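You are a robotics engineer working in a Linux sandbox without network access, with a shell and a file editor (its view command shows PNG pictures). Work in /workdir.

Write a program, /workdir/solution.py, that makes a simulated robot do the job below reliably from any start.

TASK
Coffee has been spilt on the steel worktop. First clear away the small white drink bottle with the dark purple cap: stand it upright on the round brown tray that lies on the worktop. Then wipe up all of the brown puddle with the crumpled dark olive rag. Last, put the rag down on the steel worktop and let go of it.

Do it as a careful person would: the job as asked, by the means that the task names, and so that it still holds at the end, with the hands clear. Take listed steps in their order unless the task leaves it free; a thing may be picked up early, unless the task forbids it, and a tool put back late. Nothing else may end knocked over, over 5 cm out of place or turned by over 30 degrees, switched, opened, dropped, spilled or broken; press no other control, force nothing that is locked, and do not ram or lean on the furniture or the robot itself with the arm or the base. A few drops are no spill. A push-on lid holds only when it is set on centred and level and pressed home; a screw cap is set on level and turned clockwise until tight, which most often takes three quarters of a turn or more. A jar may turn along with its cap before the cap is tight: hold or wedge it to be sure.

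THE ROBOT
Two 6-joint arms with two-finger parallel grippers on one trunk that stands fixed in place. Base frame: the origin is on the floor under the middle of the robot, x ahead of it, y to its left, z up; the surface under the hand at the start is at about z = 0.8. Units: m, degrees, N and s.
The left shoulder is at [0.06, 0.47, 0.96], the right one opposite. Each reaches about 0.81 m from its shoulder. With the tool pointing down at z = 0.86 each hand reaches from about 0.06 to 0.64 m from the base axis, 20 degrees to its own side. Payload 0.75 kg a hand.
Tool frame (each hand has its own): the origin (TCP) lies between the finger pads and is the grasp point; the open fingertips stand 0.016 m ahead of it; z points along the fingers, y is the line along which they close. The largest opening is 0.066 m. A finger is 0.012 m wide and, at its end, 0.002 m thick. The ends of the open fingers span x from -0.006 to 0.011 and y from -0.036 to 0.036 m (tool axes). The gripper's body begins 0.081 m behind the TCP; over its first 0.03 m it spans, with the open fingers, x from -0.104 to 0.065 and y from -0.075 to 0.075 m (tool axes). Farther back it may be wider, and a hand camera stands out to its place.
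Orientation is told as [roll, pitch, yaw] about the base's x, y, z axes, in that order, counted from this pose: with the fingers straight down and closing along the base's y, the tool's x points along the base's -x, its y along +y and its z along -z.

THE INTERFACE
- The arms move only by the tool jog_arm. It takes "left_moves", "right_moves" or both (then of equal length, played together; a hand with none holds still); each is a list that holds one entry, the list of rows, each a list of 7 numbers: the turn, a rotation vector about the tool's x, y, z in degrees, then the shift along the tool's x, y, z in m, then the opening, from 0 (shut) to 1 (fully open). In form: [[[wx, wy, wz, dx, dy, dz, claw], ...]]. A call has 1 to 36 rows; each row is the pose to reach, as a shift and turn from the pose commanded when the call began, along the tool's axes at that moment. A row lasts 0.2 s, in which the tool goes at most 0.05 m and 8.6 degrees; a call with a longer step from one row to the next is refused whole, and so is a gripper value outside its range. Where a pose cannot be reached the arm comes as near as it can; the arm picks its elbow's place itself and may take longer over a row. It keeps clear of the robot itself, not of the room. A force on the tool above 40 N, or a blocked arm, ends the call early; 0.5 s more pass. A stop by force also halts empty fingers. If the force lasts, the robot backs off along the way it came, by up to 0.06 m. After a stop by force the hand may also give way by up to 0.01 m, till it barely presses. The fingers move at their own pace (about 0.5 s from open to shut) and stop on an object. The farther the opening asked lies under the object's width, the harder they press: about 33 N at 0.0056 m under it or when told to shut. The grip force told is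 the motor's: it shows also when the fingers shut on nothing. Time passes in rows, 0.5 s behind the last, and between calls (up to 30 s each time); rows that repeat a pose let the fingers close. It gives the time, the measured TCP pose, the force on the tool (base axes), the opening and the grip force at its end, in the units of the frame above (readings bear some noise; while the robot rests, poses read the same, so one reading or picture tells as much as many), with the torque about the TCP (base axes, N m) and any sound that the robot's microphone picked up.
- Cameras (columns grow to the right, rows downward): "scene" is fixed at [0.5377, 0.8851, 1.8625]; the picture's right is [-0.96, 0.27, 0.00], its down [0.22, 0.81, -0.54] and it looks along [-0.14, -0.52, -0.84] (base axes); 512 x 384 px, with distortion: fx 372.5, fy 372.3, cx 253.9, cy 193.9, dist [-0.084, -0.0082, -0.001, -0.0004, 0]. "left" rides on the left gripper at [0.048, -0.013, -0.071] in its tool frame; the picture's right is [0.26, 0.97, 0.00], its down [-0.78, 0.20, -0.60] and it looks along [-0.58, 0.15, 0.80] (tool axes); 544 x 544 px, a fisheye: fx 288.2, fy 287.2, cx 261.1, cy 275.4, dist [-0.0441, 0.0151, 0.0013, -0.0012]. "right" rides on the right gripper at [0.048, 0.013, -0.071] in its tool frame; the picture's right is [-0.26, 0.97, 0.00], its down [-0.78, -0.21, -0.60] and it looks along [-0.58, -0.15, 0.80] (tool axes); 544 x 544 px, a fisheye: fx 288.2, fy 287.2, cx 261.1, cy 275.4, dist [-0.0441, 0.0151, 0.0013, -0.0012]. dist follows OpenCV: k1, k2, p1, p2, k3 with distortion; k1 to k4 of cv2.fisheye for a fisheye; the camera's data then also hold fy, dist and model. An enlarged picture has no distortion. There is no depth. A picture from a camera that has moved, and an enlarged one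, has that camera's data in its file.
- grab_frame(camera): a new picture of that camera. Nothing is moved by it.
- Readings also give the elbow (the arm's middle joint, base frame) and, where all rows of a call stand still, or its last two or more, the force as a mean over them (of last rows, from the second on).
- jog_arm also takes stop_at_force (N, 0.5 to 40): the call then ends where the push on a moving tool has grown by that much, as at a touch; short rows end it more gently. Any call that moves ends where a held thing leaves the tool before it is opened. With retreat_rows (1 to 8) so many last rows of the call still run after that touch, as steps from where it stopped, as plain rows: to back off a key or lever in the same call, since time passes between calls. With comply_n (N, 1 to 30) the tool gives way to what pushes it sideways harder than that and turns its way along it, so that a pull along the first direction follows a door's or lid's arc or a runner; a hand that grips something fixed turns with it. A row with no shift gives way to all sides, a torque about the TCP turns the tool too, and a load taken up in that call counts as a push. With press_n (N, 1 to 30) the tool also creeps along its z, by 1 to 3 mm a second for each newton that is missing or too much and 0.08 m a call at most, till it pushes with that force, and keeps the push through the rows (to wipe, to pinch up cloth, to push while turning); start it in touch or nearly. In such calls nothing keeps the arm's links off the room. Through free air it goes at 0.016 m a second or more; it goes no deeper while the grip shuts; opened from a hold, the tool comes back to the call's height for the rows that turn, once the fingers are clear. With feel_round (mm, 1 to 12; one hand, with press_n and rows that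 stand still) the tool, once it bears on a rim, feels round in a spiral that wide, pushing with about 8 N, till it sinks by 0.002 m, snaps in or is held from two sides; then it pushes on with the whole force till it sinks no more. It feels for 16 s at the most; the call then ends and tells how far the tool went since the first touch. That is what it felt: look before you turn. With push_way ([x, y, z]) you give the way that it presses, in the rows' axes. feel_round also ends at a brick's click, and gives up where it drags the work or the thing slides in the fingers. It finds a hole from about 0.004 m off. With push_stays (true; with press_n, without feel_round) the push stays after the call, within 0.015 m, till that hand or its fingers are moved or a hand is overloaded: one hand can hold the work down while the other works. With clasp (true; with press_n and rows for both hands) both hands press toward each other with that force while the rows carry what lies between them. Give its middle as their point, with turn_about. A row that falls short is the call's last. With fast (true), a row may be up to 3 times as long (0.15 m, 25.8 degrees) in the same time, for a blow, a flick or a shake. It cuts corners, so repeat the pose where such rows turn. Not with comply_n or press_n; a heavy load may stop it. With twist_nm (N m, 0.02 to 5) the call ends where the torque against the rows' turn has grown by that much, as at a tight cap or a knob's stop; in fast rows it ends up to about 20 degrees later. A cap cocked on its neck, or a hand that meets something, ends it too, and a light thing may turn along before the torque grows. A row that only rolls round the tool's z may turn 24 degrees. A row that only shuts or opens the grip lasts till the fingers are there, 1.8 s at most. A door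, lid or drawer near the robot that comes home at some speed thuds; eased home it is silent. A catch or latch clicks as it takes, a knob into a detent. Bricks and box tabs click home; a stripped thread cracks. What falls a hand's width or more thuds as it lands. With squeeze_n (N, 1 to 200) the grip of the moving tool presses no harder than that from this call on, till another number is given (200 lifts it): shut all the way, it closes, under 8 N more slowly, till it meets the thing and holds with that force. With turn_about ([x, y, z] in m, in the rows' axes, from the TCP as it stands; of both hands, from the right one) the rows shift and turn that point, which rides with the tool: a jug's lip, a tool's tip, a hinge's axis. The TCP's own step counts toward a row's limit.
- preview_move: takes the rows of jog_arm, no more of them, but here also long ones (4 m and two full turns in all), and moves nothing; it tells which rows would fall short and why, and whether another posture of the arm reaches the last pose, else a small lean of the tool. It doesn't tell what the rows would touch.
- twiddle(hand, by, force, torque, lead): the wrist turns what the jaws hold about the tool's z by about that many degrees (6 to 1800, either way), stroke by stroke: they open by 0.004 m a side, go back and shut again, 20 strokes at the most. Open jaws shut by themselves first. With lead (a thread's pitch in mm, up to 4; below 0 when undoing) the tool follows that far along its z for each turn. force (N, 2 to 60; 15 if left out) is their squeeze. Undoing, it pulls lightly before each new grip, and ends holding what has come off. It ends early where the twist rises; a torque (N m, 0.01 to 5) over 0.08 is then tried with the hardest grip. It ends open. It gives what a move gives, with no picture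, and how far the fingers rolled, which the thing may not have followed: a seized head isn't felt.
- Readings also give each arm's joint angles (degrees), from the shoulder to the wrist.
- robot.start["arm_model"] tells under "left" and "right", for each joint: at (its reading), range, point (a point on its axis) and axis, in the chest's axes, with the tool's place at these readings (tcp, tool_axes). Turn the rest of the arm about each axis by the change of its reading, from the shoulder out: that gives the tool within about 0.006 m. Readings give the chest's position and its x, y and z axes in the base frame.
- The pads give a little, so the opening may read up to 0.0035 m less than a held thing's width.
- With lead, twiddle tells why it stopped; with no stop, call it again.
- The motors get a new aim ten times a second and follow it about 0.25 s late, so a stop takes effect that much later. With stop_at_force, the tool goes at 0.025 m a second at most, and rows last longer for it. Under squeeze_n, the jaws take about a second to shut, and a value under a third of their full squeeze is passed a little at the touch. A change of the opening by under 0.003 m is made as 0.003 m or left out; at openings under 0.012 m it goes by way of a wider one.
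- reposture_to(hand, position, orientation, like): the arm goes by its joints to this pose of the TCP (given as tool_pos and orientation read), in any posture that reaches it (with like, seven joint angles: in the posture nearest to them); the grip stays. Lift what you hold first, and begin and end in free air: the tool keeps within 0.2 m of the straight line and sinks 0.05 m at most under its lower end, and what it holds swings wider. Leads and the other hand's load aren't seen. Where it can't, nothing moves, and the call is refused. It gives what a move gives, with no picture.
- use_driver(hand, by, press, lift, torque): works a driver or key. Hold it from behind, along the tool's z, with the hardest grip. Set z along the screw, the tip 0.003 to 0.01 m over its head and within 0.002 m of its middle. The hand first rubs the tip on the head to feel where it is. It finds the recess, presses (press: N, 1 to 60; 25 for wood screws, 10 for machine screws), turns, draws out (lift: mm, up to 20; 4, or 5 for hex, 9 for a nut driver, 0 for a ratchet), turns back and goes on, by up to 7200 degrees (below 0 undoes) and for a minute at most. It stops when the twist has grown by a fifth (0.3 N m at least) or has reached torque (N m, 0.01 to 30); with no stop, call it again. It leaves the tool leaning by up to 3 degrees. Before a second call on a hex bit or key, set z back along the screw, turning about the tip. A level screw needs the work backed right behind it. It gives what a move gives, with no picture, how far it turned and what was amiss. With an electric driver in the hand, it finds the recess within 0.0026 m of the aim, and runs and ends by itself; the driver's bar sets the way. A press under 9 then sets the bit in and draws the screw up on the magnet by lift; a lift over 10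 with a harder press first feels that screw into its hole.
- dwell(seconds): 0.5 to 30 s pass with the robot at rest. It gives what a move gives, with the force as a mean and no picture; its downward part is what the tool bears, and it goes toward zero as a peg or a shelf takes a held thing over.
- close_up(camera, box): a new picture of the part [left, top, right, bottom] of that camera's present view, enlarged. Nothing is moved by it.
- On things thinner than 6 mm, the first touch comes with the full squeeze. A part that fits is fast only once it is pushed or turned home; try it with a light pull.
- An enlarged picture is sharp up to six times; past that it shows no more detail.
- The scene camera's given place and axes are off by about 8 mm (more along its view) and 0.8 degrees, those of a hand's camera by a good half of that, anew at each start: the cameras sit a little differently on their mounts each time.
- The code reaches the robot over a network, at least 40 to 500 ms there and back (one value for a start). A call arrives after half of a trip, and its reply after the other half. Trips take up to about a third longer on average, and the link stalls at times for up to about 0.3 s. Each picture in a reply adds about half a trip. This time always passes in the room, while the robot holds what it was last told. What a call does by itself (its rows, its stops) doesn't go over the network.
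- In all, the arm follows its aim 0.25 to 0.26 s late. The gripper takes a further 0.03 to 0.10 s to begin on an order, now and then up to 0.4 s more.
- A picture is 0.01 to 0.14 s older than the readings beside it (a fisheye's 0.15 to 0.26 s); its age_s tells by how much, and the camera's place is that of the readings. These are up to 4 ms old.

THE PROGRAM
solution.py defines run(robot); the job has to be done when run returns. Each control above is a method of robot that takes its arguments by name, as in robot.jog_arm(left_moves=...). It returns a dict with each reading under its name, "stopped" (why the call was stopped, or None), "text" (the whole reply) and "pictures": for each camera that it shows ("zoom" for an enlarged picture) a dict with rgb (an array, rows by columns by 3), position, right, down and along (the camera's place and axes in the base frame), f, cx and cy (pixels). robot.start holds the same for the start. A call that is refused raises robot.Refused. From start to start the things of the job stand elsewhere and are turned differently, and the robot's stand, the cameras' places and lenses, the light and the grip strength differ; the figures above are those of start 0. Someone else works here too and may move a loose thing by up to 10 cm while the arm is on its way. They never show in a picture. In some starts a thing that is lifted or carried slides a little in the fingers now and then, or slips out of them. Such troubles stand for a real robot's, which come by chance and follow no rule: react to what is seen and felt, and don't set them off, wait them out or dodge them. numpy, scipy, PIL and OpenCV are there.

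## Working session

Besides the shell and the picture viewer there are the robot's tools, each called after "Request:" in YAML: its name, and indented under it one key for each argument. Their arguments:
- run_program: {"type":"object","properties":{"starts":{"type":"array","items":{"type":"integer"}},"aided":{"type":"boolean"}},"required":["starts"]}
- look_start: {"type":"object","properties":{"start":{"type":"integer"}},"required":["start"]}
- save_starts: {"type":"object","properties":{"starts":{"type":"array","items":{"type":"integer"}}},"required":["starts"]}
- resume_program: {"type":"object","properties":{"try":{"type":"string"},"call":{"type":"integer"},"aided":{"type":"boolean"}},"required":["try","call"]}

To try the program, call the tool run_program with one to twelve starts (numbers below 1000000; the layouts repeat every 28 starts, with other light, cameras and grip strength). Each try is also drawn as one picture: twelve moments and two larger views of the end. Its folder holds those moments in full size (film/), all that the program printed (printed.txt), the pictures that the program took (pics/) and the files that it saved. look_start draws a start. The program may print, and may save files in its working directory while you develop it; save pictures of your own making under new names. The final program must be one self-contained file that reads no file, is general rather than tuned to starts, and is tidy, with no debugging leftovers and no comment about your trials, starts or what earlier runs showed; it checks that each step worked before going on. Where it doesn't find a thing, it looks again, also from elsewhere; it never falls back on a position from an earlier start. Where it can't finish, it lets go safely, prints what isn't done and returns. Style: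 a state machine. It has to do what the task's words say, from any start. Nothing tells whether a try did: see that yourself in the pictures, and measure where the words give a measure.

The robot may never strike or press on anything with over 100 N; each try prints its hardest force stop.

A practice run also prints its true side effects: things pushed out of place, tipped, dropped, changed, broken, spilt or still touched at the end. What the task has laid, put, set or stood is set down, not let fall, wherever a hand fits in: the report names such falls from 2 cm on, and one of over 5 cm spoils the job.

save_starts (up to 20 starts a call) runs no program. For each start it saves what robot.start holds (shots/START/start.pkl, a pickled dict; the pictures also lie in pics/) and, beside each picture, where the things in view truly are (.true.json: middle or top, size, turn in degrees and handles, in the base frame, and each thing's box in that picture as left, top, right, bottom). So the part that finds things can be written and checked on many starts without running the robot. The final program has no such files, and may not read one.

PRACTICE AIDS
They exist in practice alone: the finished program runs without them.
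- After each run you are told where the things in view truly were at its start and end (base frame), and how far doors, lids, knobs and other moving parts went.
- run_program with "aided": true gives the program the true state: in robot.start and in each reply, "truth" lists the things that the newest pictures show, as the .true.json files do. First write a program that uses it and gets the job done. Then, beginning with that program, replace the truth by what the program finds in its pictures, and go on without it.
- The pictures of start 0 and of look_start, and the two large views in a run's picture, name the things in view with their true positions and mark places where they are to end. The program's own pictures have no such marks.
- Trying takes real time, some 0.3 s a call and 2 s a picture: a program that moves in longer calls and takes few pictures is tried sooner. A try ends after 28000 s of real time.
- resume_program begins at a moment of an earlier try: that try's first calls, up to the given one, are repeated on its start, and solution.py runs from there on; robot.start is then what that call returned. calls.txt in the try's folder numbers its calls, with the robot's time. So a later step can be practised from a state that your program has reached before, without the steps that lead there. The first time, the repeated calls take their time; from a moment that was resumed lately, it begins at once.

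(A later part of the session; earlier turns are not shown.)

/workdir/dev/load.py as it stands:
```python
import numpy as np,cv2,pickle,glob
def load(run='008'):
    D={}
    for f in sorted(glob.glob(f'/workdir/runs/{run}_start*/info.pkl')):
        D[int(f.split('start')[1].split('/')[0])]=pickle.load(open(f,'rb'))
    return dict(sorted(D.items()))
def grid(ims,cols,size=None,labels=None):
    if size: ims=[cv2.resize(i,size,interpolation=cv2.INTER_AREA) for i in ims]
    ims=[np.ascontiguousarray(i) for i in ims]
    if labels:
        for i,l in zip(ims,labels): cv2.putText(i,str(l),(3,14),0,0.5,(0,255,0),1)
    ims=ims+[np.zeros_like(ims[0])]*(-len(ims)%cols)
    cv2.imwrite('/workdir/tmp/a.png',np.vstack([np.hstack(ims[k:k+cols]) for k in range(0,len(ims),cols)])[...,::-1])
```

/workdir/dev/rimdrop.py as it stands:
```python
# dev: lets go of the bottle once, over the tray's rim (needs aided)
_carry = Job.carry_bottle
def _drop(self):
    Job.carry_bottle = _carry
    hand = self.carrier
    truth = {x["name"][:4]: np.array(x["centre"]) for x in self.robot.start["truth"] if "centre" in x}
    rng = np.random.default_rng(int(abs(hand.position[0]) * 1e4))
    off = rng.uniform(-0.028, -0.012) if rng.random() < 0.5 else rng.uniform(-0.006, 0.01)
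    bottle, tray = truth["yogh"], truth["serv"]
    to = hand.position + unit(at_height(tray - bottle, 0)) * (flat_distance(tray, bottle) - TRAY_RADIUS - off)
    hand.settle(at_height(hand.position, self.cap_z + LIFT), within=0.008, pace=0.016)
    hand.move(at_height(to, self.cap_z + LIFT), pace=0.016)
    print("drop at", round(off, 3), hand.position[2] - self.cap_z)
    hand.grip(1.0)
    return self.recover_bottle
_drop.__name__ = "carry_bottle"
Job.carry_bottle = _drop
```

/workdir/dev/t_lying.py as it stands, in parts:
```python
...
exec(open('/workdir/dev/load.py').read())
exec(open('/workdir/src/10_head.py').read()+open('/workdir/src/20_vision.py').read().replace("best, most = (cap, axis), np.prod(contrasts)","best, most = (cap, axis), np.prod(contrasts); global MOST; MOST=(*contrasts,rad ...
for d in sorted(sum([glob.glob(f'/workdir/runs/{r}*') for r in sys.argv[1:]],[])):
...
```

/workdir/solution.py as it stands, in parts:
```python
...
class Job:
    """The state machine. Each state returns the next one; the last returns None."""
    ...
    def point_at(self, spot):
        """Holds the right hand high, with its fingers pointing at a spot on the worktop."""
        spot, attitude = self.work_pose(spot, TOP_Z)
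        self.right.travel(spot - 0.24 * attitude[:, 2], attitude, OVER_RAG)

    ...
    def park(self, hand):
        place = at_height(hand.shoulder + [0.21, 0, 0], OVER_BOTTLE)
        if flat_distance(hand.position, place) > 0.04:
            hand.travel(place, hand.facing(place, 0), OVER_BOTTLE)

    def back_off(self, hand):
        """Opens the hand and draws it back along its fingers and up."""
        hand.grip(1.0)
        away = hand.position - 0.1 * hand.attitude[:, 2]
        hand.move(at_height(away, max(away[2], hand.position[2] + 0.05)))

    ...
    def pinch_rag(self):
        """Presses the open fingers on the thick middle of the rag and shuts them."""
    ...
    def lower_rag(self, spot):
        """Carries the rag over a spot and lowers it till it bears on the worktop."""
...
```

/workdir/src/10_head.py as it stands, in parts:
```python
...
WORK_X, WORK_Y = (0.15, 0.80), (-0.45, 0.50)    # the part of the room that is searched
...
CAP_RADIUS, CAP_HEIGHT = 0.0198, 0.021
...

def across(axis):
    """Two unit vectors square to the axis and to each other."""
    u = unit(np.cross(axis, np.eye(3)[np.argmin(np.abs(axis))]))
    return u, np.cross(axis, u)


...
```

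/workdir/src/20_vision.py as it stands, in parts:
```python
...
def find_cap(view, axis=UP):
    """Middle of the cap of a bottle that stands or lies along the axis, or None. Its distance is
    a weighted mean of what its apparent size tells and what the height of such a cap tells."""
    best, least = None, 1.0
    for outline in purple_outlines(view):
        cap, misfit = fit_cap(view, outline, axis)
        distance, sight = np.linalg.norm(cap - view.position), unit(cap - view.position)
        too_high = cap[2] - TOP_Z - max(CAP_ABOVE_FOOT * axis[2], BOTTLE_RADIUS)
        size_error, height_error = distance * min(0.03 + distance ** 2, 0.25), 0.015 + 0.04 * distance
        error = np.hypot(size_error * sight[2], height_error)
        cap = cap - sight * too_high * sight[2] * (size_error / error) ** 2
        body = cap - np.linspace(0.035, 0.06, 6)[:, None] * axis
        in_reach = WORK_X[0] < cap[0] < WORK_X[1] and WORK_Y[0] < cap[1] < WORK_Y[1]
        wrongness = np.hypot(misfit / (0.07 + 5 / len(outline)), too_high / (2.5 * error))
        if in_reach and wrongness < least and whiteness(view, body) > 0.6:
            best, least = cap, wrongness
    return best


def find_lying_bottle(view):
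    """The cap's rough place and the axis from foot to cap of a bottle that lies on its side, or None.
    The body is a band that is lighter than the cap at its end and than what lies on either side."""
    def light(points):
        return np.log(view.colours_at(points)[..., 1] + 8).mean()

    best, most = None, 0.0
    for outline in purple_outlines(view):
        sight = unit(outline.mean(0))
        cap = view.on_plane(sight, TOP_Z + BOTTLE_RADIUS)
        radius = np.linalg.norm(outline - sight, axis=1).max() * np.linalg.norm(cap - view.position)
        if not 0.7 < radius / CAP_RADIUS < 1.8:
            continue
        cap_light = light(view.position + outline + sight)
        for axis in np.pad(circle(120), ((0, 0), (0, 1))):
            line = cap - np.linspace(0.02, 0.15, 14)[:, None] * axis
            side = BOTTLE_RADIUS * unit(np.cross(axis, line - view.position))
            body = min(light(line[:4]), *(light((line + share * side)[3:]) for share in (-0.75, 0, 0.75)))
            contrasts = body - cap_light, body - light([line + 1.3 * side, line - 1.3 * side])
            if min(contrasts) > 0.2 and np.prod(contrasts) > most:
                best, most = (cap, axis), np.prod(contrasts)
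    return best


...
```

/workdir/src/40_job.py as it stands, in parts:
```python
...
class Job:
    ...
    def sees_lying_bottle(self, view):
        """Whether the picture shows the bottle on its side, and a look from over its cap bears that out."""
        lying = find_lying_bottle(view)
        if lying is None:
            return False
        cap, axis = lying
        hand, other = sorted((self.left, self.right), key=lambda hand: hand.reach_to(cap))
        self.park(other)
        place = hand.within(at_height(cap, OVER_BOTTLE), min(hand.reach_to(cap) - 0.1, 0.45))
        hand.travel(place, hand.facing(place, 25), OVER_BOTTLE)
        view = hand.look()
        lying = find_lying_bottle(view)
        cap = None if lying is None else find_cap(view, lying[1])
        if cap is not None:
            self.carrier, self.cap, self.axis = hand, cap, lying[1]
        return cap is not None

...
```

```bash
cd /workdir; python3 - <<'E'
s=open('src/20_vision.py').read()
s=s.replace("if not 0.7 < radius / CAP_RADIUS < 1.8:","if not (in_work_area(cap) and 0.85 < radius / CAP_RADIUS < 1.8):")
s=s.replace("        in_reach = WORK_X[0] < cap[0] < WORK_X[1] and WORK_Y[0] < cap[1] < WORK_Y[1]\n","").replace("if in_reach and wrongness","if in_work_area(cap) and wrongness")
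open('src/20_vision.py','w').write(s)
s=open('src/10_head.py').read()
s=s.replace('''def across(axis):''','''def in_work_area(point):
    return WORK_X[0] < point[0] < WORK_X[1] and WORK_Y[0] < point[1] < WORK_Y[1]


def across(axis):''')
open('src/10_head.py','w').write(s)
s=open('src/40_job.py').read()
s=s.replace('''        lying = find_lying_bottle(view)
        cap = None if lying is None else find_cap(view, lying[1])
''','''        lying = find_lying_bottle(view) if find_cap(view) is None else None
        cap = None if lying is None else find_cap(view, lying[1])
''')
open('src/40_job.py','w').write(s)
E
sed -i 's/^    Job.carry_bottle = _carry$/    global _dropped\n    if _dropped: return _carry(self)\n    _dropped = True/; s/^_carry = Job.carry_bottle/_carry, _dropped = Job.carry_bottle, False/' dev/rimdrop.py; cat dev/rimdrop.py | head -8; cat src/*.py dev/rimdrop.py dev/trace.py > solution.py; python3 -m py_compile solution.py
```

```text
# dev: lets go of the bottle once, over the tray's rim (needs aided)
_carry, _dropped = Job.carry_bottle, False
def _drop(self):
    global _dropped
    if _dropped: return _carry(self)
    _dropped = True
    hand = self.carrier
    truth = {x["name"][:4]: np.array(x["centre"]) for x in self.robot.start["truth"] if "centre" in x}
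```

Request:
run_program:
  starts: [62,67,70,73,74,75,76,77]
  aided: true

```text
start 62: the program ran to its end; ended at 293 s after 147 calls; force stops 0; side effects: none; picture: runs/023_start62/film.png
truly, at the start (base frame, m): yoghurt drink bottle middle [0.459, -0.048, 0.893], turned -82.0 degrees; serving tray middle [0.53, 0.18, 0.812], turned -90.0 degrees; wiping rag middle [0.578, -0.125, 0.814], its own corners [[0.513, -0.073, 0.802], [0.602, -0.043, 0.802], [0.583, -0.035, 0.804], [0.509, -0.235, 0.811]], 31% lying open; steel worktop top [0.55, 0.2, 0.8], turned -90.0 degrees; bottle cap middle [0.459, -0.048, 0.98], turned -82.0 degrees; saucer middle [0.57, 0.439, 0.81], turned -90.0 degrees
truly, at the end (base frame, m): yoghurt drink bottle middle [0.536, 0.169, 0.898], turned -171.0 degrees; serving tray middle [0.53, 0.18, 0.812], turned -90.0 degrees; wiping rag middle [0.583, -0.16, 0.814], its own corners [[0.526, -0.155, 0.802], [0.591, -0.065, 0.802], [0.588, -0.071, 0.806], [0.538, -0.204, 0.802]], 27% lying open; steel worktop top [0.55, 0.2, 0.8], turned -90.0 degrees; scale power key middle [0.49, -0.412, 0.823], slid to -0.0 (shut 0.0, open 0.002); coffee cup middle [0.361, 0.713, 0.834], turned -178.0 degrees; scale tare key middle [0.509, -0.547, 0.823], slid to -0.0 (shut 0.0, open 0.002); bottle cap middle [0.678, -0.49, 1.106], turned 20.0 degrees; bar scale middle [0.556, -0.472, 0.815], turned -82.0 degrees; coffee cup middle [0.558, 0.578, 0.834], turned -117.0 degrees; bottle cap middle [0.536, 0.169, 0.985], turned -171.0 degrees; saucer middle [0.57, 0.439, 0.81], turned -90.0 degrees; blood orange syrup bottle middle [0.678, -0.49, 0.957], turned 20.0 degrees
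truly, parts that move: scale power key slides from 0 (shut) to 2 (open) mm: -0 at the start, -0 to -0 on the way, -0 at the end; scale tare key slides from 0 (shut) to 2 (open) mm: -0 at the start, -0 to -0 on the way, -0 at the end
drop at -0.023 0.03979999999999995
Done: the bottle stands on the tray, the puddle is wiped up, the rag is put down.
find_bott@0 choose_ca@6 hover_by_@6 grasp_cap@8 carry_bot@20 recover_b@26 find_bott@29 grasp_cap@33 raise_bot@49 recover_b@61 find_bott@64 choose_ca@68 hover_by_@68 grasp_cap@70 carry_bot@82 set_bottl@88 check_bot@94 find_spil@98 locate_ra@100 pinch_rag@104 wipe@116 put_rag_d@127 check_wor@137 t 293.3

start 67: the program ran to its end; ended at 270 s after 132 calls; force stops 0; side effects: none; picture: runs/023_start67/film.png
truly, at the start (base frame, m): yoghurt drink bottle middle [0.41, -0.009, 0.893], turned -103.0 degrees; serving tray middle [0.48, 0.23, 0.812], turned -90.0 degrees; wiping rag middle [0.528, -0.075, 0.814], its own corners [[0.463, -0.023, 0.802], [0.552, 0.007, 0.802], [0.533, 0.015, 0.804], [0.459, -0.185, 0.811]], 31% lying open; steel worktop top [0.5, 0.25, 0.8], turned -90.0 degrees; bottle cap middle [0.41, -0.009, 0.98], turned -103.0 degrees; scale power key middle [0.44, -0.362, 0.823], slid to -0.0 (shut 0.0, open 0.002); saucer middle [0.52, 0.489, 0.81], turned -90.0 degrees; mint sprig middle [0.673, -0.183, 0.837], turned -90.0 degrees; bottle cap middle [0.686, -0.253, 0.949], turned -110.0 degrees; ribbed glass middle [0.673, -0.183, 0.836], turned -90.0 degrees; bar spoon middle [0.736, -0.125, 0.959], turned 132.0 degrees; steel muddler middle [0.719, -0.154, 0.883], turned -90.0 degrees; squeeze bottle middle [0.686, -0.253, 0.869], turned -110.0 degrees; long muddler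 middle [0.772, -0.129, 0.977], turned -90.0 degrees; bar spoon middle [0.772, -0.056, 0.958], turned -8.0 degrees; bar scale middle [0.506, -0.422, 0.815], turned -82.0 degrees
truly, at the end (base frame, m): yoghurt drink bottle middle [0.487, 0.231, 0.898], turned 120.0 degrees; serving tray middle [0.48, 0.23, 0.812], turned -90.0 degrees; wiping rag middle [0.544, -0.095, 0.813], its own corners [[0.498, -0.101, 0.802], [0.545, -0.006, 0.802], [0.531, -0.004, 0.803], [0.498, -0.134, 0.802]], 28% lying open; steel worktop top [0.5, 0.25, 0.8], turned -90.0 degrees; scale tare key middle [0.459, -0.497, 0.823], slid to -0.0 (shut 0.0, open 0.002); scale power key middle [0.44, -0.362, 0.823], slid to -0.0 (shut 0.0, open 0.002); bottle cap middle [0.487, 0.231, 0.985], turned 120.0 degrees; bottle cap middle [0.628, -0.44, 1.106], turned 20.0 degrees; bar scale middle [0.506, -0.422, 0.815], turned -82.0 degrees; saucer middle [0.52, 0.489, 0.81], turned -90.0 degrees; blood orange syrup bottle middle [0.628, -0.44, 0.957], turned 20.0 degrees; coffee cup middle [0.508, 0.628, 0.834], turned -117.0 degrees; coffee cup middle [0.311, 0.763, 0.834], turned -178.0 degrees; bottle cap middle [0.648, -0.618, 1.034], turned -145.0 degrees; bottle cap middle [0.664, -0.346, 1.034], turned -98.0 degrees; bottle cap middle [0.72, -0.462, 1.081], turned -140.0 degrees
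truly, parts that move: scale power key slides from 0 (shut) to 2 (open) mm: -0 at the start, -0 to -0 on the way, -0 at the end; scale tare key slides from 0 (shut) to 2 (open) mm: -0 at the start, -0 to -0 on the way, -0 at the end
drop at -0.002 0.04600000000000004
Done: the bottle stands on the tray, the puddle is wiped up, the rag is put down.
find_bott@0 choose_ca@6 hover_by_@6 grasp_cap@8 carry_bot@14 recover_b@20 find_bott@23 grasp_cap@28 raise_bot@41 recover_b@52 find_bott@55 choose_ca@60 hover_by_@60 grasp_cap@62 carry_bot@68 set_bottl@77 check_bot@83 find_spil@87 locate_ra@91 pinch_rag@93 wipe@104 put_rag_d@115 check_wor@124 t 270.2

start 70: the program ran to its end; ended at 262 s after 132 calls; force stops 0; side effects: none; picture: runs/023_start70/film.png
truly, at the start (base frame, m): yoghurt drink bottle middle [0.409, -0.004, 0.893], turned 71.0 degrees; serving tray middle [0.48, 0.23, 0.812], turned -90.0 degrees; wiping rag middle [0.528, -0.075, 0.814], its own corners [[0.463, -0.023, 0.802], [0.552, 0.007, 0.802], [0.533, 0.014, 0.804], [0.459, -0.185, 0.811]], 31% lying open; steel worktop top [0.5, 0.25, 0.8], turned -90.0 degrees; bottle cap middle [0.409, -0.004, 0.98], turned 71.0 degrees; scale power key middle [0.44, -0.363, 0.823], slid to -0.0 (shut 0.0, open 0.002); bottle cap middle [0.686, -0.253, 0.949], turned -110.0 degrees; mint sprig middle [0.673, -0.183, 0.837], turned -90.0 degrees; ribbed glass middle [0.673, -0.183, 0.836], turned -90.0 degrees; bar spoon middle [0.736, -0.125, 0.959], turned 132.0 degrees; steel muddler middle [0.719, -0.154, 0.883], turned -90.0 degrees; bottle cap middle [0.664, -0.346, 1.034], turned -98.0 degrees; squeeze bottle middle [0.686, -0.253, 0.869], turned -110.0 degrees; bar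 scale middle [0.506, -0.422, 0.815], turned -82.0 degrees; coconut milk bottle middle [0.664, -0.346, 0.919], turned -98.0 degrees; long muddler middle [0.772, -0.13, 0.977], turned -90.0 degrees
truly, at the end (base frame, m): yoghurt drink bottle middle [0.5, 0.247, 0.898], turned 171.0 degrees; serving tray middle [0.48, 0.23, 0.812], turned -90.0 degrees; wiping rag middle [0.536, -0.082, 0.815], its own corners [[0.487, -0.051, 0.802], [0.553, 0.003, 0.802], [0.532, 0.004, 0.802], [0.492, -0.113, 0.802]], 25% lying open; steel worktop top [0.5, 0.25, 0.8], turned -90.0 degrees; scale tare key middle [0.459, -0.497, 0.823], slid to -0.0 (shut 0.0, open 0.002); bottle cap middle [0.5, 0.247, 0.985], turned 171.0 degrees; scale power key middle [0.44, -0.363, 0.823], slid to -0.0 (shut 0.0, open 0.002); bottle cap middle [0.628, -0.44, 1.106], turned 20.0 degrees; bar scale middle [0.506, -0.422, 0.815], turned -82.0 degrees; saucer middle [0.521, 0.489, 0.81], turned -90.0 degrees; blood orange syrup bottle middle [0.628, -0.44, 0.957], turned 20.0 degrees; coffee cup middle [0.508, 0.628, 0.834], turned -117.0 degrees; coffee cup middle [0.311, 0.763, 0.834], turned -178.0 degrees; bottle cap middle [0.648, -0.618, 1.034], turned -145.0 degrees; bottle cap middle [0.664, -0.346, 1.034], turned -98.0 degrees; bottle cap middle [0.72, -0.462, 1.081], turned -140.0 degrees
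truly, parts that move: scale power key slides from 0 (shut) to 2 (open) mm: -0 at the start, -0 to -0 on the way, -0 at the end; scale tare key slides from 0 (shut) to 2 (open) mm: -0 at the start, -0 to -0 on the way, -0 at the end
STOP 17 carry_bottle stopped in row 8 (left hand): the held thing left the tool; the commanded pose is now the 
drop at 0.0 0.056500000000000106
Done: the bottle stands on the tray, the puddle is wiped up, the rag is put down.
find_bott@0 choose_ca@5 hover_by_@5 grasp_cap@7 carry_bot@13 recover_b@19 find_bott@22 grasp_cap@27 raise_bot@37 recover_b@49 find_bott@52 choose_ca@57 hover_by_@57 grasp_cap@59 carry_bot@66 set_bottl@75 check_bot@81 find_spil@85 locate_ra@89 pinch_rag@93 wipe@105 put_rag_d@116 check_wor@124 t 262.1

start 73: the program ran to its end; ended at 272 s after 139 calls; force stops 0; side effects: none; picture: runs/023_start73/film.png
truly, at the start (base frame, m): yoghurt drink bottle middle [0.457, -0.051, 0.893], turned 3.0 degrees; serving tray middle [0.53, 0.18, 0.812], turned -90.0 degrees; wiping rag middle [0.578, -0.125, 0.814], its own corners [[0.513, -0.073, 0.802], [0.602, -0.043, 0.802], [0.583, -0.035, 0.804], [0.509, -0.235, 0.811]], 31% lying open; steel worktop top [0.55, 0.2, 0.8], turned -90.0 degrees; bottle cap middle [0.457, -0.051, 0.98], turned 3.0 degrees; scale power key middle [0.49, -0.412, 0.823], slid to -0.0 (shut 0.0, open 0.002); mint sprig middle [0.723, -0.233, 0.837], turned -90.0 degrees; ribbed glass middle [0.723, -0.233, 0.836], turned -90.0 degrees; bottle cap middle [0.736, -0.303, 0.949], turned -110.0 degrees
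truly, at the end (base frame, m): yoghurt drink bottle middle [0.568, 0.2, 0.898], turned 166.0 degrees; serving tray middle [0.53, 0.18, 0.812], turned -90.0 degrees; wiping rag middle [0.571, -0.126, 0.816], its own corners [[0.541, -0.091, 0.805], [0.602, -0.047, 0.802], [0.581, -0.038, 0.802], [0.507, -0.14, 0.802]], 26% lying open; steel worktop top [0.55, 0.2, 0.8], turned -90.0 degrees; scale power key middle [0.49, -0.412, 0.823], slid to -0.0 (shut 0.0, open 0.002); scale tare key middle [0.509, -0.547, 0.823], slid to -0.0 (shut 0.0, open 0.002); coffee cup middle [0.361, 0.713, 0.834], turned -178.0 degrees; bar scale middle [0.556, -0.472, 0.815], turned -82.0 degrees; bottle cap middle [0.678, -0.49, 1.106], turned 20.0 degrees; coffee cup middle [0.558, 0.578, 0.834], turned -117.0 degrees; bottle cap middle [0.568, 0.2, 0.985], turned 166.0 degrees; saucer middle [0.57, 0.439, 0.81], turned -90.0 degrees; blood orange syrup bottle middle [0.678, -0.49, 0.957], turned 20.0 degrees
truly, parts that move: scale power key slides from 0 (shut) to 2 (open) mm: -0 at the start, -0 to -0 on the way, -0 at the end; scale tare key slides from 0 (shut) to 2 (open) mm: -0 at the start, -0 to -0 on the way, -0 at the end
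drop at 0.004 0.044199999999999906
Done: the bottle stands on the tray, the puddle is wiped up, the rag is put down.
find_bott@0 choose_ca@6 hover_by_@6 grasp_cap@8 carry_bot@15 recover_b@21 find_bott@24 grasp_cap@29 raise_bot@43 recover_b@55 find_bott@58 choose_ca@63 hover_by_@63 grasp_cap@65 carry_bot@73 set_bottl@82 check_bot@89 find_spil@93 locate_ra@95 pinch_rag@99 wipe@111 put_rag_d@122 check_wor@131 t 272.2

start 74: the program ran to its end; ended at 278 s after 130 calls; force stops 0; side effects: none; picture: runs/023_start74/film.png
truly, at the start (base frame, m): yoghurt drink bottle middle [0.453, -0.013, 0.893], turned -9.0 degrees; serving tray middle [0.53, 0.23, 0.812], turned -90.0 degrees; wiping rag middle [0.578, -0.075, 0.814], its own corners [[0.513, -0.023, 0.802], [0.602, 0.007, 0.802], [0.583, 0.015, 0.804], [0.509, -0.185, 0.811]], 31% lying open; steel worktop top [0.55, 0.25, 0.8], turned -90.0 degrees; bottle cap middle [0.453, -0.013, 0.98], turned -9.0 degrees; scale power key middle [0.49, -0.362, 0.823], slid to -0.0 (shut 0.0, open 0.002)
truly, at the end (base frame, m): yoghurt drink bottle middle [0.537, 0.192, 0.898], turned 128.0 degrees; serving tray middle [0.53, 0.23, 0.812], turned -90.0 degrees; wiping rag middle [0.584, -0.119, 0.815], its own corners [[0.547, -0.097, 0.802], [0.593, -0.034, 0.802], [0.595, -0.031, 0.804], [0.538, -0.159, 0.802]], 25% lying open; steel worktop top [0.55, 0.25, 0.8], turned -90.0 degrees; scale tare key middle [0.509, -0.497, 0.823], slid to -0.0 (shut 0.0, open 0.002); scale power key middle [0.49, -0.362, 0.823], slid to -0.0 (shut 0.0, open 0.002); bottle cap middle [0.537, 0.192, 0.985], turned 128.0 degrees; bottle cap middle [0.678, -0.44, 1.106], turned 20.0 degrees; bar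 scale middle [0.556, -0.422, 0.815], turned -82.0 degrees; coffee cup middle [0.361, 0.763, 0.834], turned -178.0 degrees; saucer middle [0.57, 0.489, 0.81], turned -90.0 degrees; coffee cup middle [0.558, 0.628, 0.834], turned -117.0 degrees; blood orange syrup bottle middle [0.678, -0.44, 0.957], turned 20.0 degrees
truly, parts that move: scale power key slides from 0 (shut) to 2 (open) mm: -0 at the start, -0 to -0 on the way, -0 at the end; scale tare key slides from 0 (shut) to 2 (open) mm: -0 at the start, -0 to -0 on the way, -0 at the end
drop at -0.004 0.043200000000000016
Done: the bottle stands on the tray, the puddle is wiped up, the rag is put down.
find_bott@0 choose_ca@5 hover_by_@5 grasp_cap@7 carry_bot@13 recover_b@19 find_bott@22 grasp_cap@27 raise_bot@37 recover_b@48 find_bott@51 choose_ca@56 hover_by_@56 grasp_cap@58 carry_bot@64 set_bottl@72 check_bot@78 find_spil@82 locate_ra@86 pinch_rag@90 wipe@102 put_rag_d@113 check_wor@122 t 278.3

start 75: the program ran to its end; ended at 247 s after 131 calls; force stops 0; side effects: none; picture: runs/023_start75/film.png
truly, at the start (base frame, m): yoghurt drink bottle middle [0.402, -0.01, 0.893], turned 76.0 degrees; serving tray middle [0.48, 0.23, 0.812], turned -90.0 degrees; wiping rag middle [0.528, -0.075, 0.814], its own corners [[0.463, -0.023, 0.802], [0.552, 0.007, 0.802], [0.533, 0.015, 0.804], [0.459, -0.185, 0.811]], 31% lying open; steel worktop top [0.5, 0.25, 0.8], turned -90.0 degrees; bottle cap middle [0.402, -0.01, 0.98], turned 76.0 degrees; scale power key middle [0.44, -0.362, 0.823], slid to -0.0 (shut 0.0, open 0.002); saucer middle [0.52, 0.489, 0.81], turned -90.0 degrees
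truly, at the end (base frame, m): yoghurt drink bottle middle [0.493, 0.219, 0.898], turned 25.0 degrees; serving tray middle [0.48, 0.23, 0.812], turned -90.0 degrees; wiping rag middle [0.517, -0.075, 0.815], its own corners [[0.481, -0.031, 0.802], [0.526, 0.011, 0.802], [0.508, 0.01, 0.804], [0.456, -0.099, 0.802]], 28% lying open; steel worktop top [0.5, 0.25, 0.8], turned -90.0 degrees; scale tare key middle [0.459, -0.497, 0.823], slid to -0.0 (shut 0.0, open 0.002); scale power key middle [0.44, -0.362, 0.823], slid to -0.0 (shut 0.0, open 0.002); bottle cap middle [0.493, 0.219, 0.985], turned 25.0 degrees; bottle cap middle [0.628, -0.44, 1.106], turned 20.0 degrees; bar scale middle [0.506, -0.422, 0.815], turned -82.0 degrees; saucer middle [0.52, 0.489, 0.81], turned -90.0 degrees; blood orange syrup bottle middle [0.628, -0.44, 0.957], turned 20.0 degrees; coffee cup middle [0.508, 0.628, 0.834], turned -117.0 degrees; bottle cap middle [0.648, -0.618, 1.034], turned -145.0 degrees; coffee cup middle [0.311, 0.763, 0.834], turned -178.0 degrees; bottle cap middle [0.664, -0.346, 1.034], turned -98.0 degrees; bottle cap middle [0.72, -0.462, 1.081], turned -140.0 degrees
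truly, parts that move: scale power key slides from 0 (shut) to 2 (open) mm: -0 at the start, -0 to -0 on the way, -0 at the end; scale tare key slides from 0 (shut) to 2 (open) mm: -0 at the start, -0 to -0 on the way, -0 at the end
drop at -0.024 0.04300000000000004
Done: the bottle stands on the tray, the puddle is wiped up, the rag is put down.
find_bott@0 choose_ca@6 hover_by_@6 grasp_cap@8 carry_bot@18 recover_b@24 find_bott@27 grasp_cap@31 raise_bot@42 recover_b@53 find_bott@56 choose_ca@60 hover_by_@60 grasp_cap@62 carry_bot@68 set_bottl@74 check_bot@80 find_spil@84 locate_ra@88 pinch_rag@92 wipe@103 put_rag_d@114 check_wor@123 t 246.8

start 76: the program ran to its end; ended at 255 s after 128 calls; force stops 0; side effects: none; picture: runs/023_start76/film.png
truly, at the start (base frame, m): yoghurt drink bottle middle [0.411, -0.049, 0.893], turned 104.0 degrees; serving tray middle [0.48, 0.18, 0.812], turned -90.0 degrees; wiping rag middle [0.528, -0.125, 0.814], its own corners [[0.463, -0.073, 0.802], [0.552, -0.043, 0.802], [0.533, -0.035, 0.804], [0.459, -0.235, 0.811]], 31% lying open; steel worktop top [0.5, 0.2, 0.8], turned -90.0 degrees; bottle cap middle [0.411, -0.049, 0.98], turned 104.0 degrees; saucer middle [0.52, 0.439, 0.81], turned -90.0 degrees; coffee cup middle [0.508, 0.578, 0.834], turned -117.0 degrees
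truly, at the end (base frame, m): yoghurt drink bottle middle [0.461, 0.178, 0.898], turned 105.0 degrees; serving tray middle [0.48, 0.18, 0.812], turned -90.0 degrees; wiping rag middle [0.529, -0.136, 0.814], its own corners [[0.472, -0.12, 0.802], [0.542, -0.049, 0.802], [0.526, -0.049, 0.804], [0.485, -0.156, 0.802]], 25% lying open; steel worktop top [0.5, 0.2, 0.8], turned -90.0 degrees; scale power key middle [0.44, -0.412, 0.823], slid to -0.0 (shut 0.0, open 0.002); scale tare key middle [0.459, -0.547, 0.823], slid to -0.0 (shut 0.0, open 0.002); bottle cap middle [0.628, -0.49, 1.106], turned 20.0 degrees; bar scale middle [0.506, -0.472, 0.815], turned -82.0 degrees; coffee cup middle [0.311, 0.713, 0.834], turned -178.0 degrees; bottle cap middle [0.461, 0.178, 0.985], turned 105.0 degrees; coffee cup middle [0.508, 0.578, 0.834], turned -117.0 degrees; saucer middle [0.52, 0.439, 0.81], turned -90.0 degrees; blood orange syrup bottle middle [0.628, -0.49, 0.957], turned 20.0 degrees; bottle cap middle [0.664, -0.396, 1.034], turned -98.0 degrees; bottle cap middle [0.648, -0.668, 1.034], turned -145.0 degrees; coconut milk bottle middle [0.664, -0.396, 0.919], turned -98.0 degrees
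truly, parts that move: scale tare key slides from 0 (shut) to 2 (open) mm: -0 at the start, -0 to -0 on the way, -0 at the end; scale power key slides from 0 (shut) to 2 (open) mm: -0 at the start, -0 to -0 on the way, -0 at the end
drop at -0.016 0.04290000000000005
Done: the bottle stands on the tray, the puddle is wiped up, the rag is put down.
find_bott@0 choose_ca@6 hover_by_@6 grasp_cap@8 carry_bot@16 recover_b@22 find_bott@25 grasp_cap@29 raise_bot@39 recover_b@51 find_bott@54 choose_ca@58 hover_by_@58 grasp_cap@60 carry_bot@67 set_bottl@74 check_bot@80 find_spil@84 locate_ra@88 pinch_rag@90 wipe@101 put_rag_d@112 check_wor@120 t 255.0

start 77: the program ran to its end; ended at 262 s after 127 calls; force stops 0; side effects: none; picture: runs/023_start77/film.png
truly, at the start (base frame, m): yoghurt drink bottle middle [0.442, 0.002, 0.893], turned -178.0 degrees; serving tray middle [0.53, 0.23, 0.812], turned -90.0 degrees; wiping rag middle [0.578, -0.075, 0.814], its own corners [[0.513, -0.023, 0.802], [0.602, 0.007, 0.802], [0.583, 0.015, 0.804], [0.509, -0.185, 0.811]], 31% lying open; steel worktop top [0.55, 0.25, 0.8], turned -90.0 degrees; bottle cap middle [0.442, 0.002, 0.98], turned -178.0 degrees; scale power key middle [0.49, -0.362, 0.823], slid to -0.0 (shut 0.0, open 0.002); bottle cap middle [0.736, -0.253, 0.949], turned -110.0 degrees; mint sprig middle [0.723, -0.183, 0.837], turned -90.0 degrees; ribbed glass middle [0.723, -0.183, 0.836], turned -90.0 degrees
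truly, at the end (base frame, m): yoghurt drink bottle middle [0.534, 0.2, 0.898], turned 141.0 degrees; serving tray middle [0.531, 0.23, 0.812], turned -90.0 degrees; wiping rag middle [0.568, -0.078, 0.817], its own corners [[0.557, -0.046, 0.802], [0.568, 0.004, 0.802], [0.543, 0.001, 0.802], [0.523, -0.093, 0.802]], 23% lying open; steel worktop top [0.55, 0.25, 0.8], turned -90.0 degrees; scale tare key middle [0.509, -0.497, 0.823], slid to -0.0 (shut 0.0, open 0.002); scale power key middle [0.49, -0.362, 0.823], slid to -0.0 (shut 0.0, open 0.002); bottle cap middle [0.534, 0.2, 0.985], turned 141.0 degrees; bottle cap middle [0.678, -0.44, 1.106], turned 20.0 degrees; coffee cup middle [0.361, 0.763, 0.834], turned -178.0 degrees; bar scale middle [0.556, -0.422, 0.815], turned -82.0 degrees; saucer middle [0.57, 0.489, 0.81], turned -90.0 degrees; coffee cup middle [0.558, 0.628, 0.834], turned -117.0 degrees; blood orange syrup bottle middle [0.678, -0.44, 0.957], turned 20.0 degrees
truly, parts that move: scale power key slides from 0 (shut) to 2 (open) mm: -0 at the start, -0 to -0 on the way, -0 at the end; scale tare key slides from 0 (shut) to 2 (open) mm: -0 at the start, -0 to -0 on the way, -0 at the end
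drop at -0.014 0.04749999999999999
Done: the bottle stands on the tray, the puddle is wiped up, the rag is put down.
find_bott@0 choose_ca@5 hover_by_@5 grasp_cap@7 carry_bot@13 recover_b@19 find_bott@22 grasp_cap@26 raise_bot@36 recover_b@48 find_bott@51 choose_ca@55 hover_by_@55 grasp_cap@57 carry_bot@63 set_bottl@69 check_bot@75 find_spil@79 locate_ra@83 pinch_rag@87 wipe@99 put_rag_d@110 check_wor@119 t 261.4
```

```bash
cd /workdir; cat > dev/endview.py <<'E'
import sys,glob
exec(open('/workdir/dev/load.py').read())
ims=[];lab=[]
for d in sorted(glob.glob(f'/workdir/runs/{sys.argv[1]}_start*')):
    fs=sorted(glob.glob(d+'/pics/*.png')); z=[i for i,f in enumerate(fs) if 'zoom' in f]
    if not z: continue
    for f in fs[z[-1]-1:z[-1]+1]:
        ims.append(np.uint8(255*(cv2.imread(f)[...,::-1]/255.)**0.8)); lab.append(d.split('start')[1])
grid(ims,int(sys.argv[2]) if len(sys.argv)>2 else 4,(330,330),lab)
E
python3 dev/endview.py 023
```

```text
(no output)
```

View /workdir/tmp/a.png

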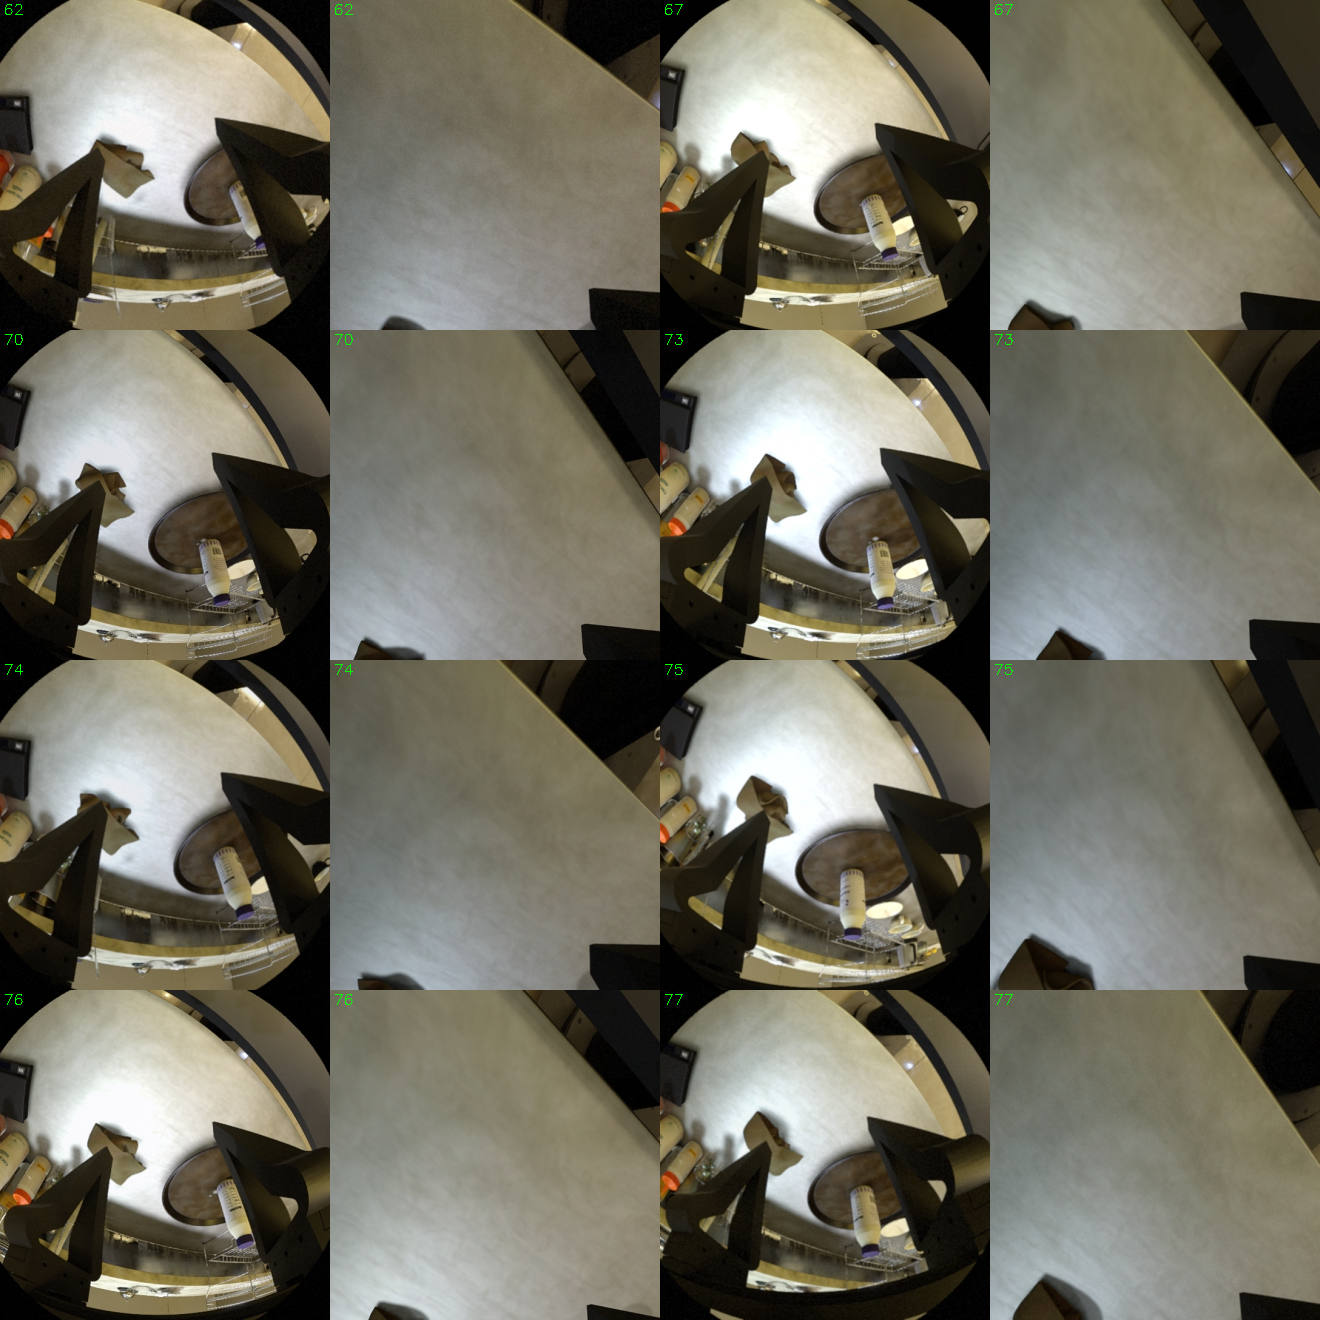

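```bash
cd /workdir; cat > dev/ragshuffle.py <<'E'
# dev: the robot itself first displaces the rag by 10 cm (needs aided)
_find_spill, _shuffled = Job.find_spill, False
def _shuffle(self):
    global _shuffled
    if _shuffled: return _find_spill(self)
    _shuffled = True
    truth = {x["name"][:4]: np.array(x["centre"]) for x in self.robot.start["truth"] if "centre" in x}
    rag, tray = truth["wipi"], truth["serv"]
    rng = np.random.default_rng(int(abs(self.robot.start["left_tool_pos"][0]) * 1e4))
    a = np.radians(rng.choice([180, 170, 195, 215, 145, 265, 60, 15]))
    shift = 0.1 * np.array([np.cos(a), np.sin(a), 0]) * (0.7 if np.cos(a) > 0 else 1)
    print("rag shift", shift.round(3))
    self.rag = rag[:2]; self.point_at(rag)
    self.pinch_rag(); self.lower_rag(self.right.position + shift); self.back_off(self.right); self.park(self.right)
    self.rag = self.dry_side = None
    return self.find_spill
_shuffle.__name__ = "find_spill"
Job.find_spill = _shuffle
E
cat src/*.py dev/ragshuffle.py dev/trace.py > solution.py; python3 -m py_compile solution.py
```

```text
(no output)
```

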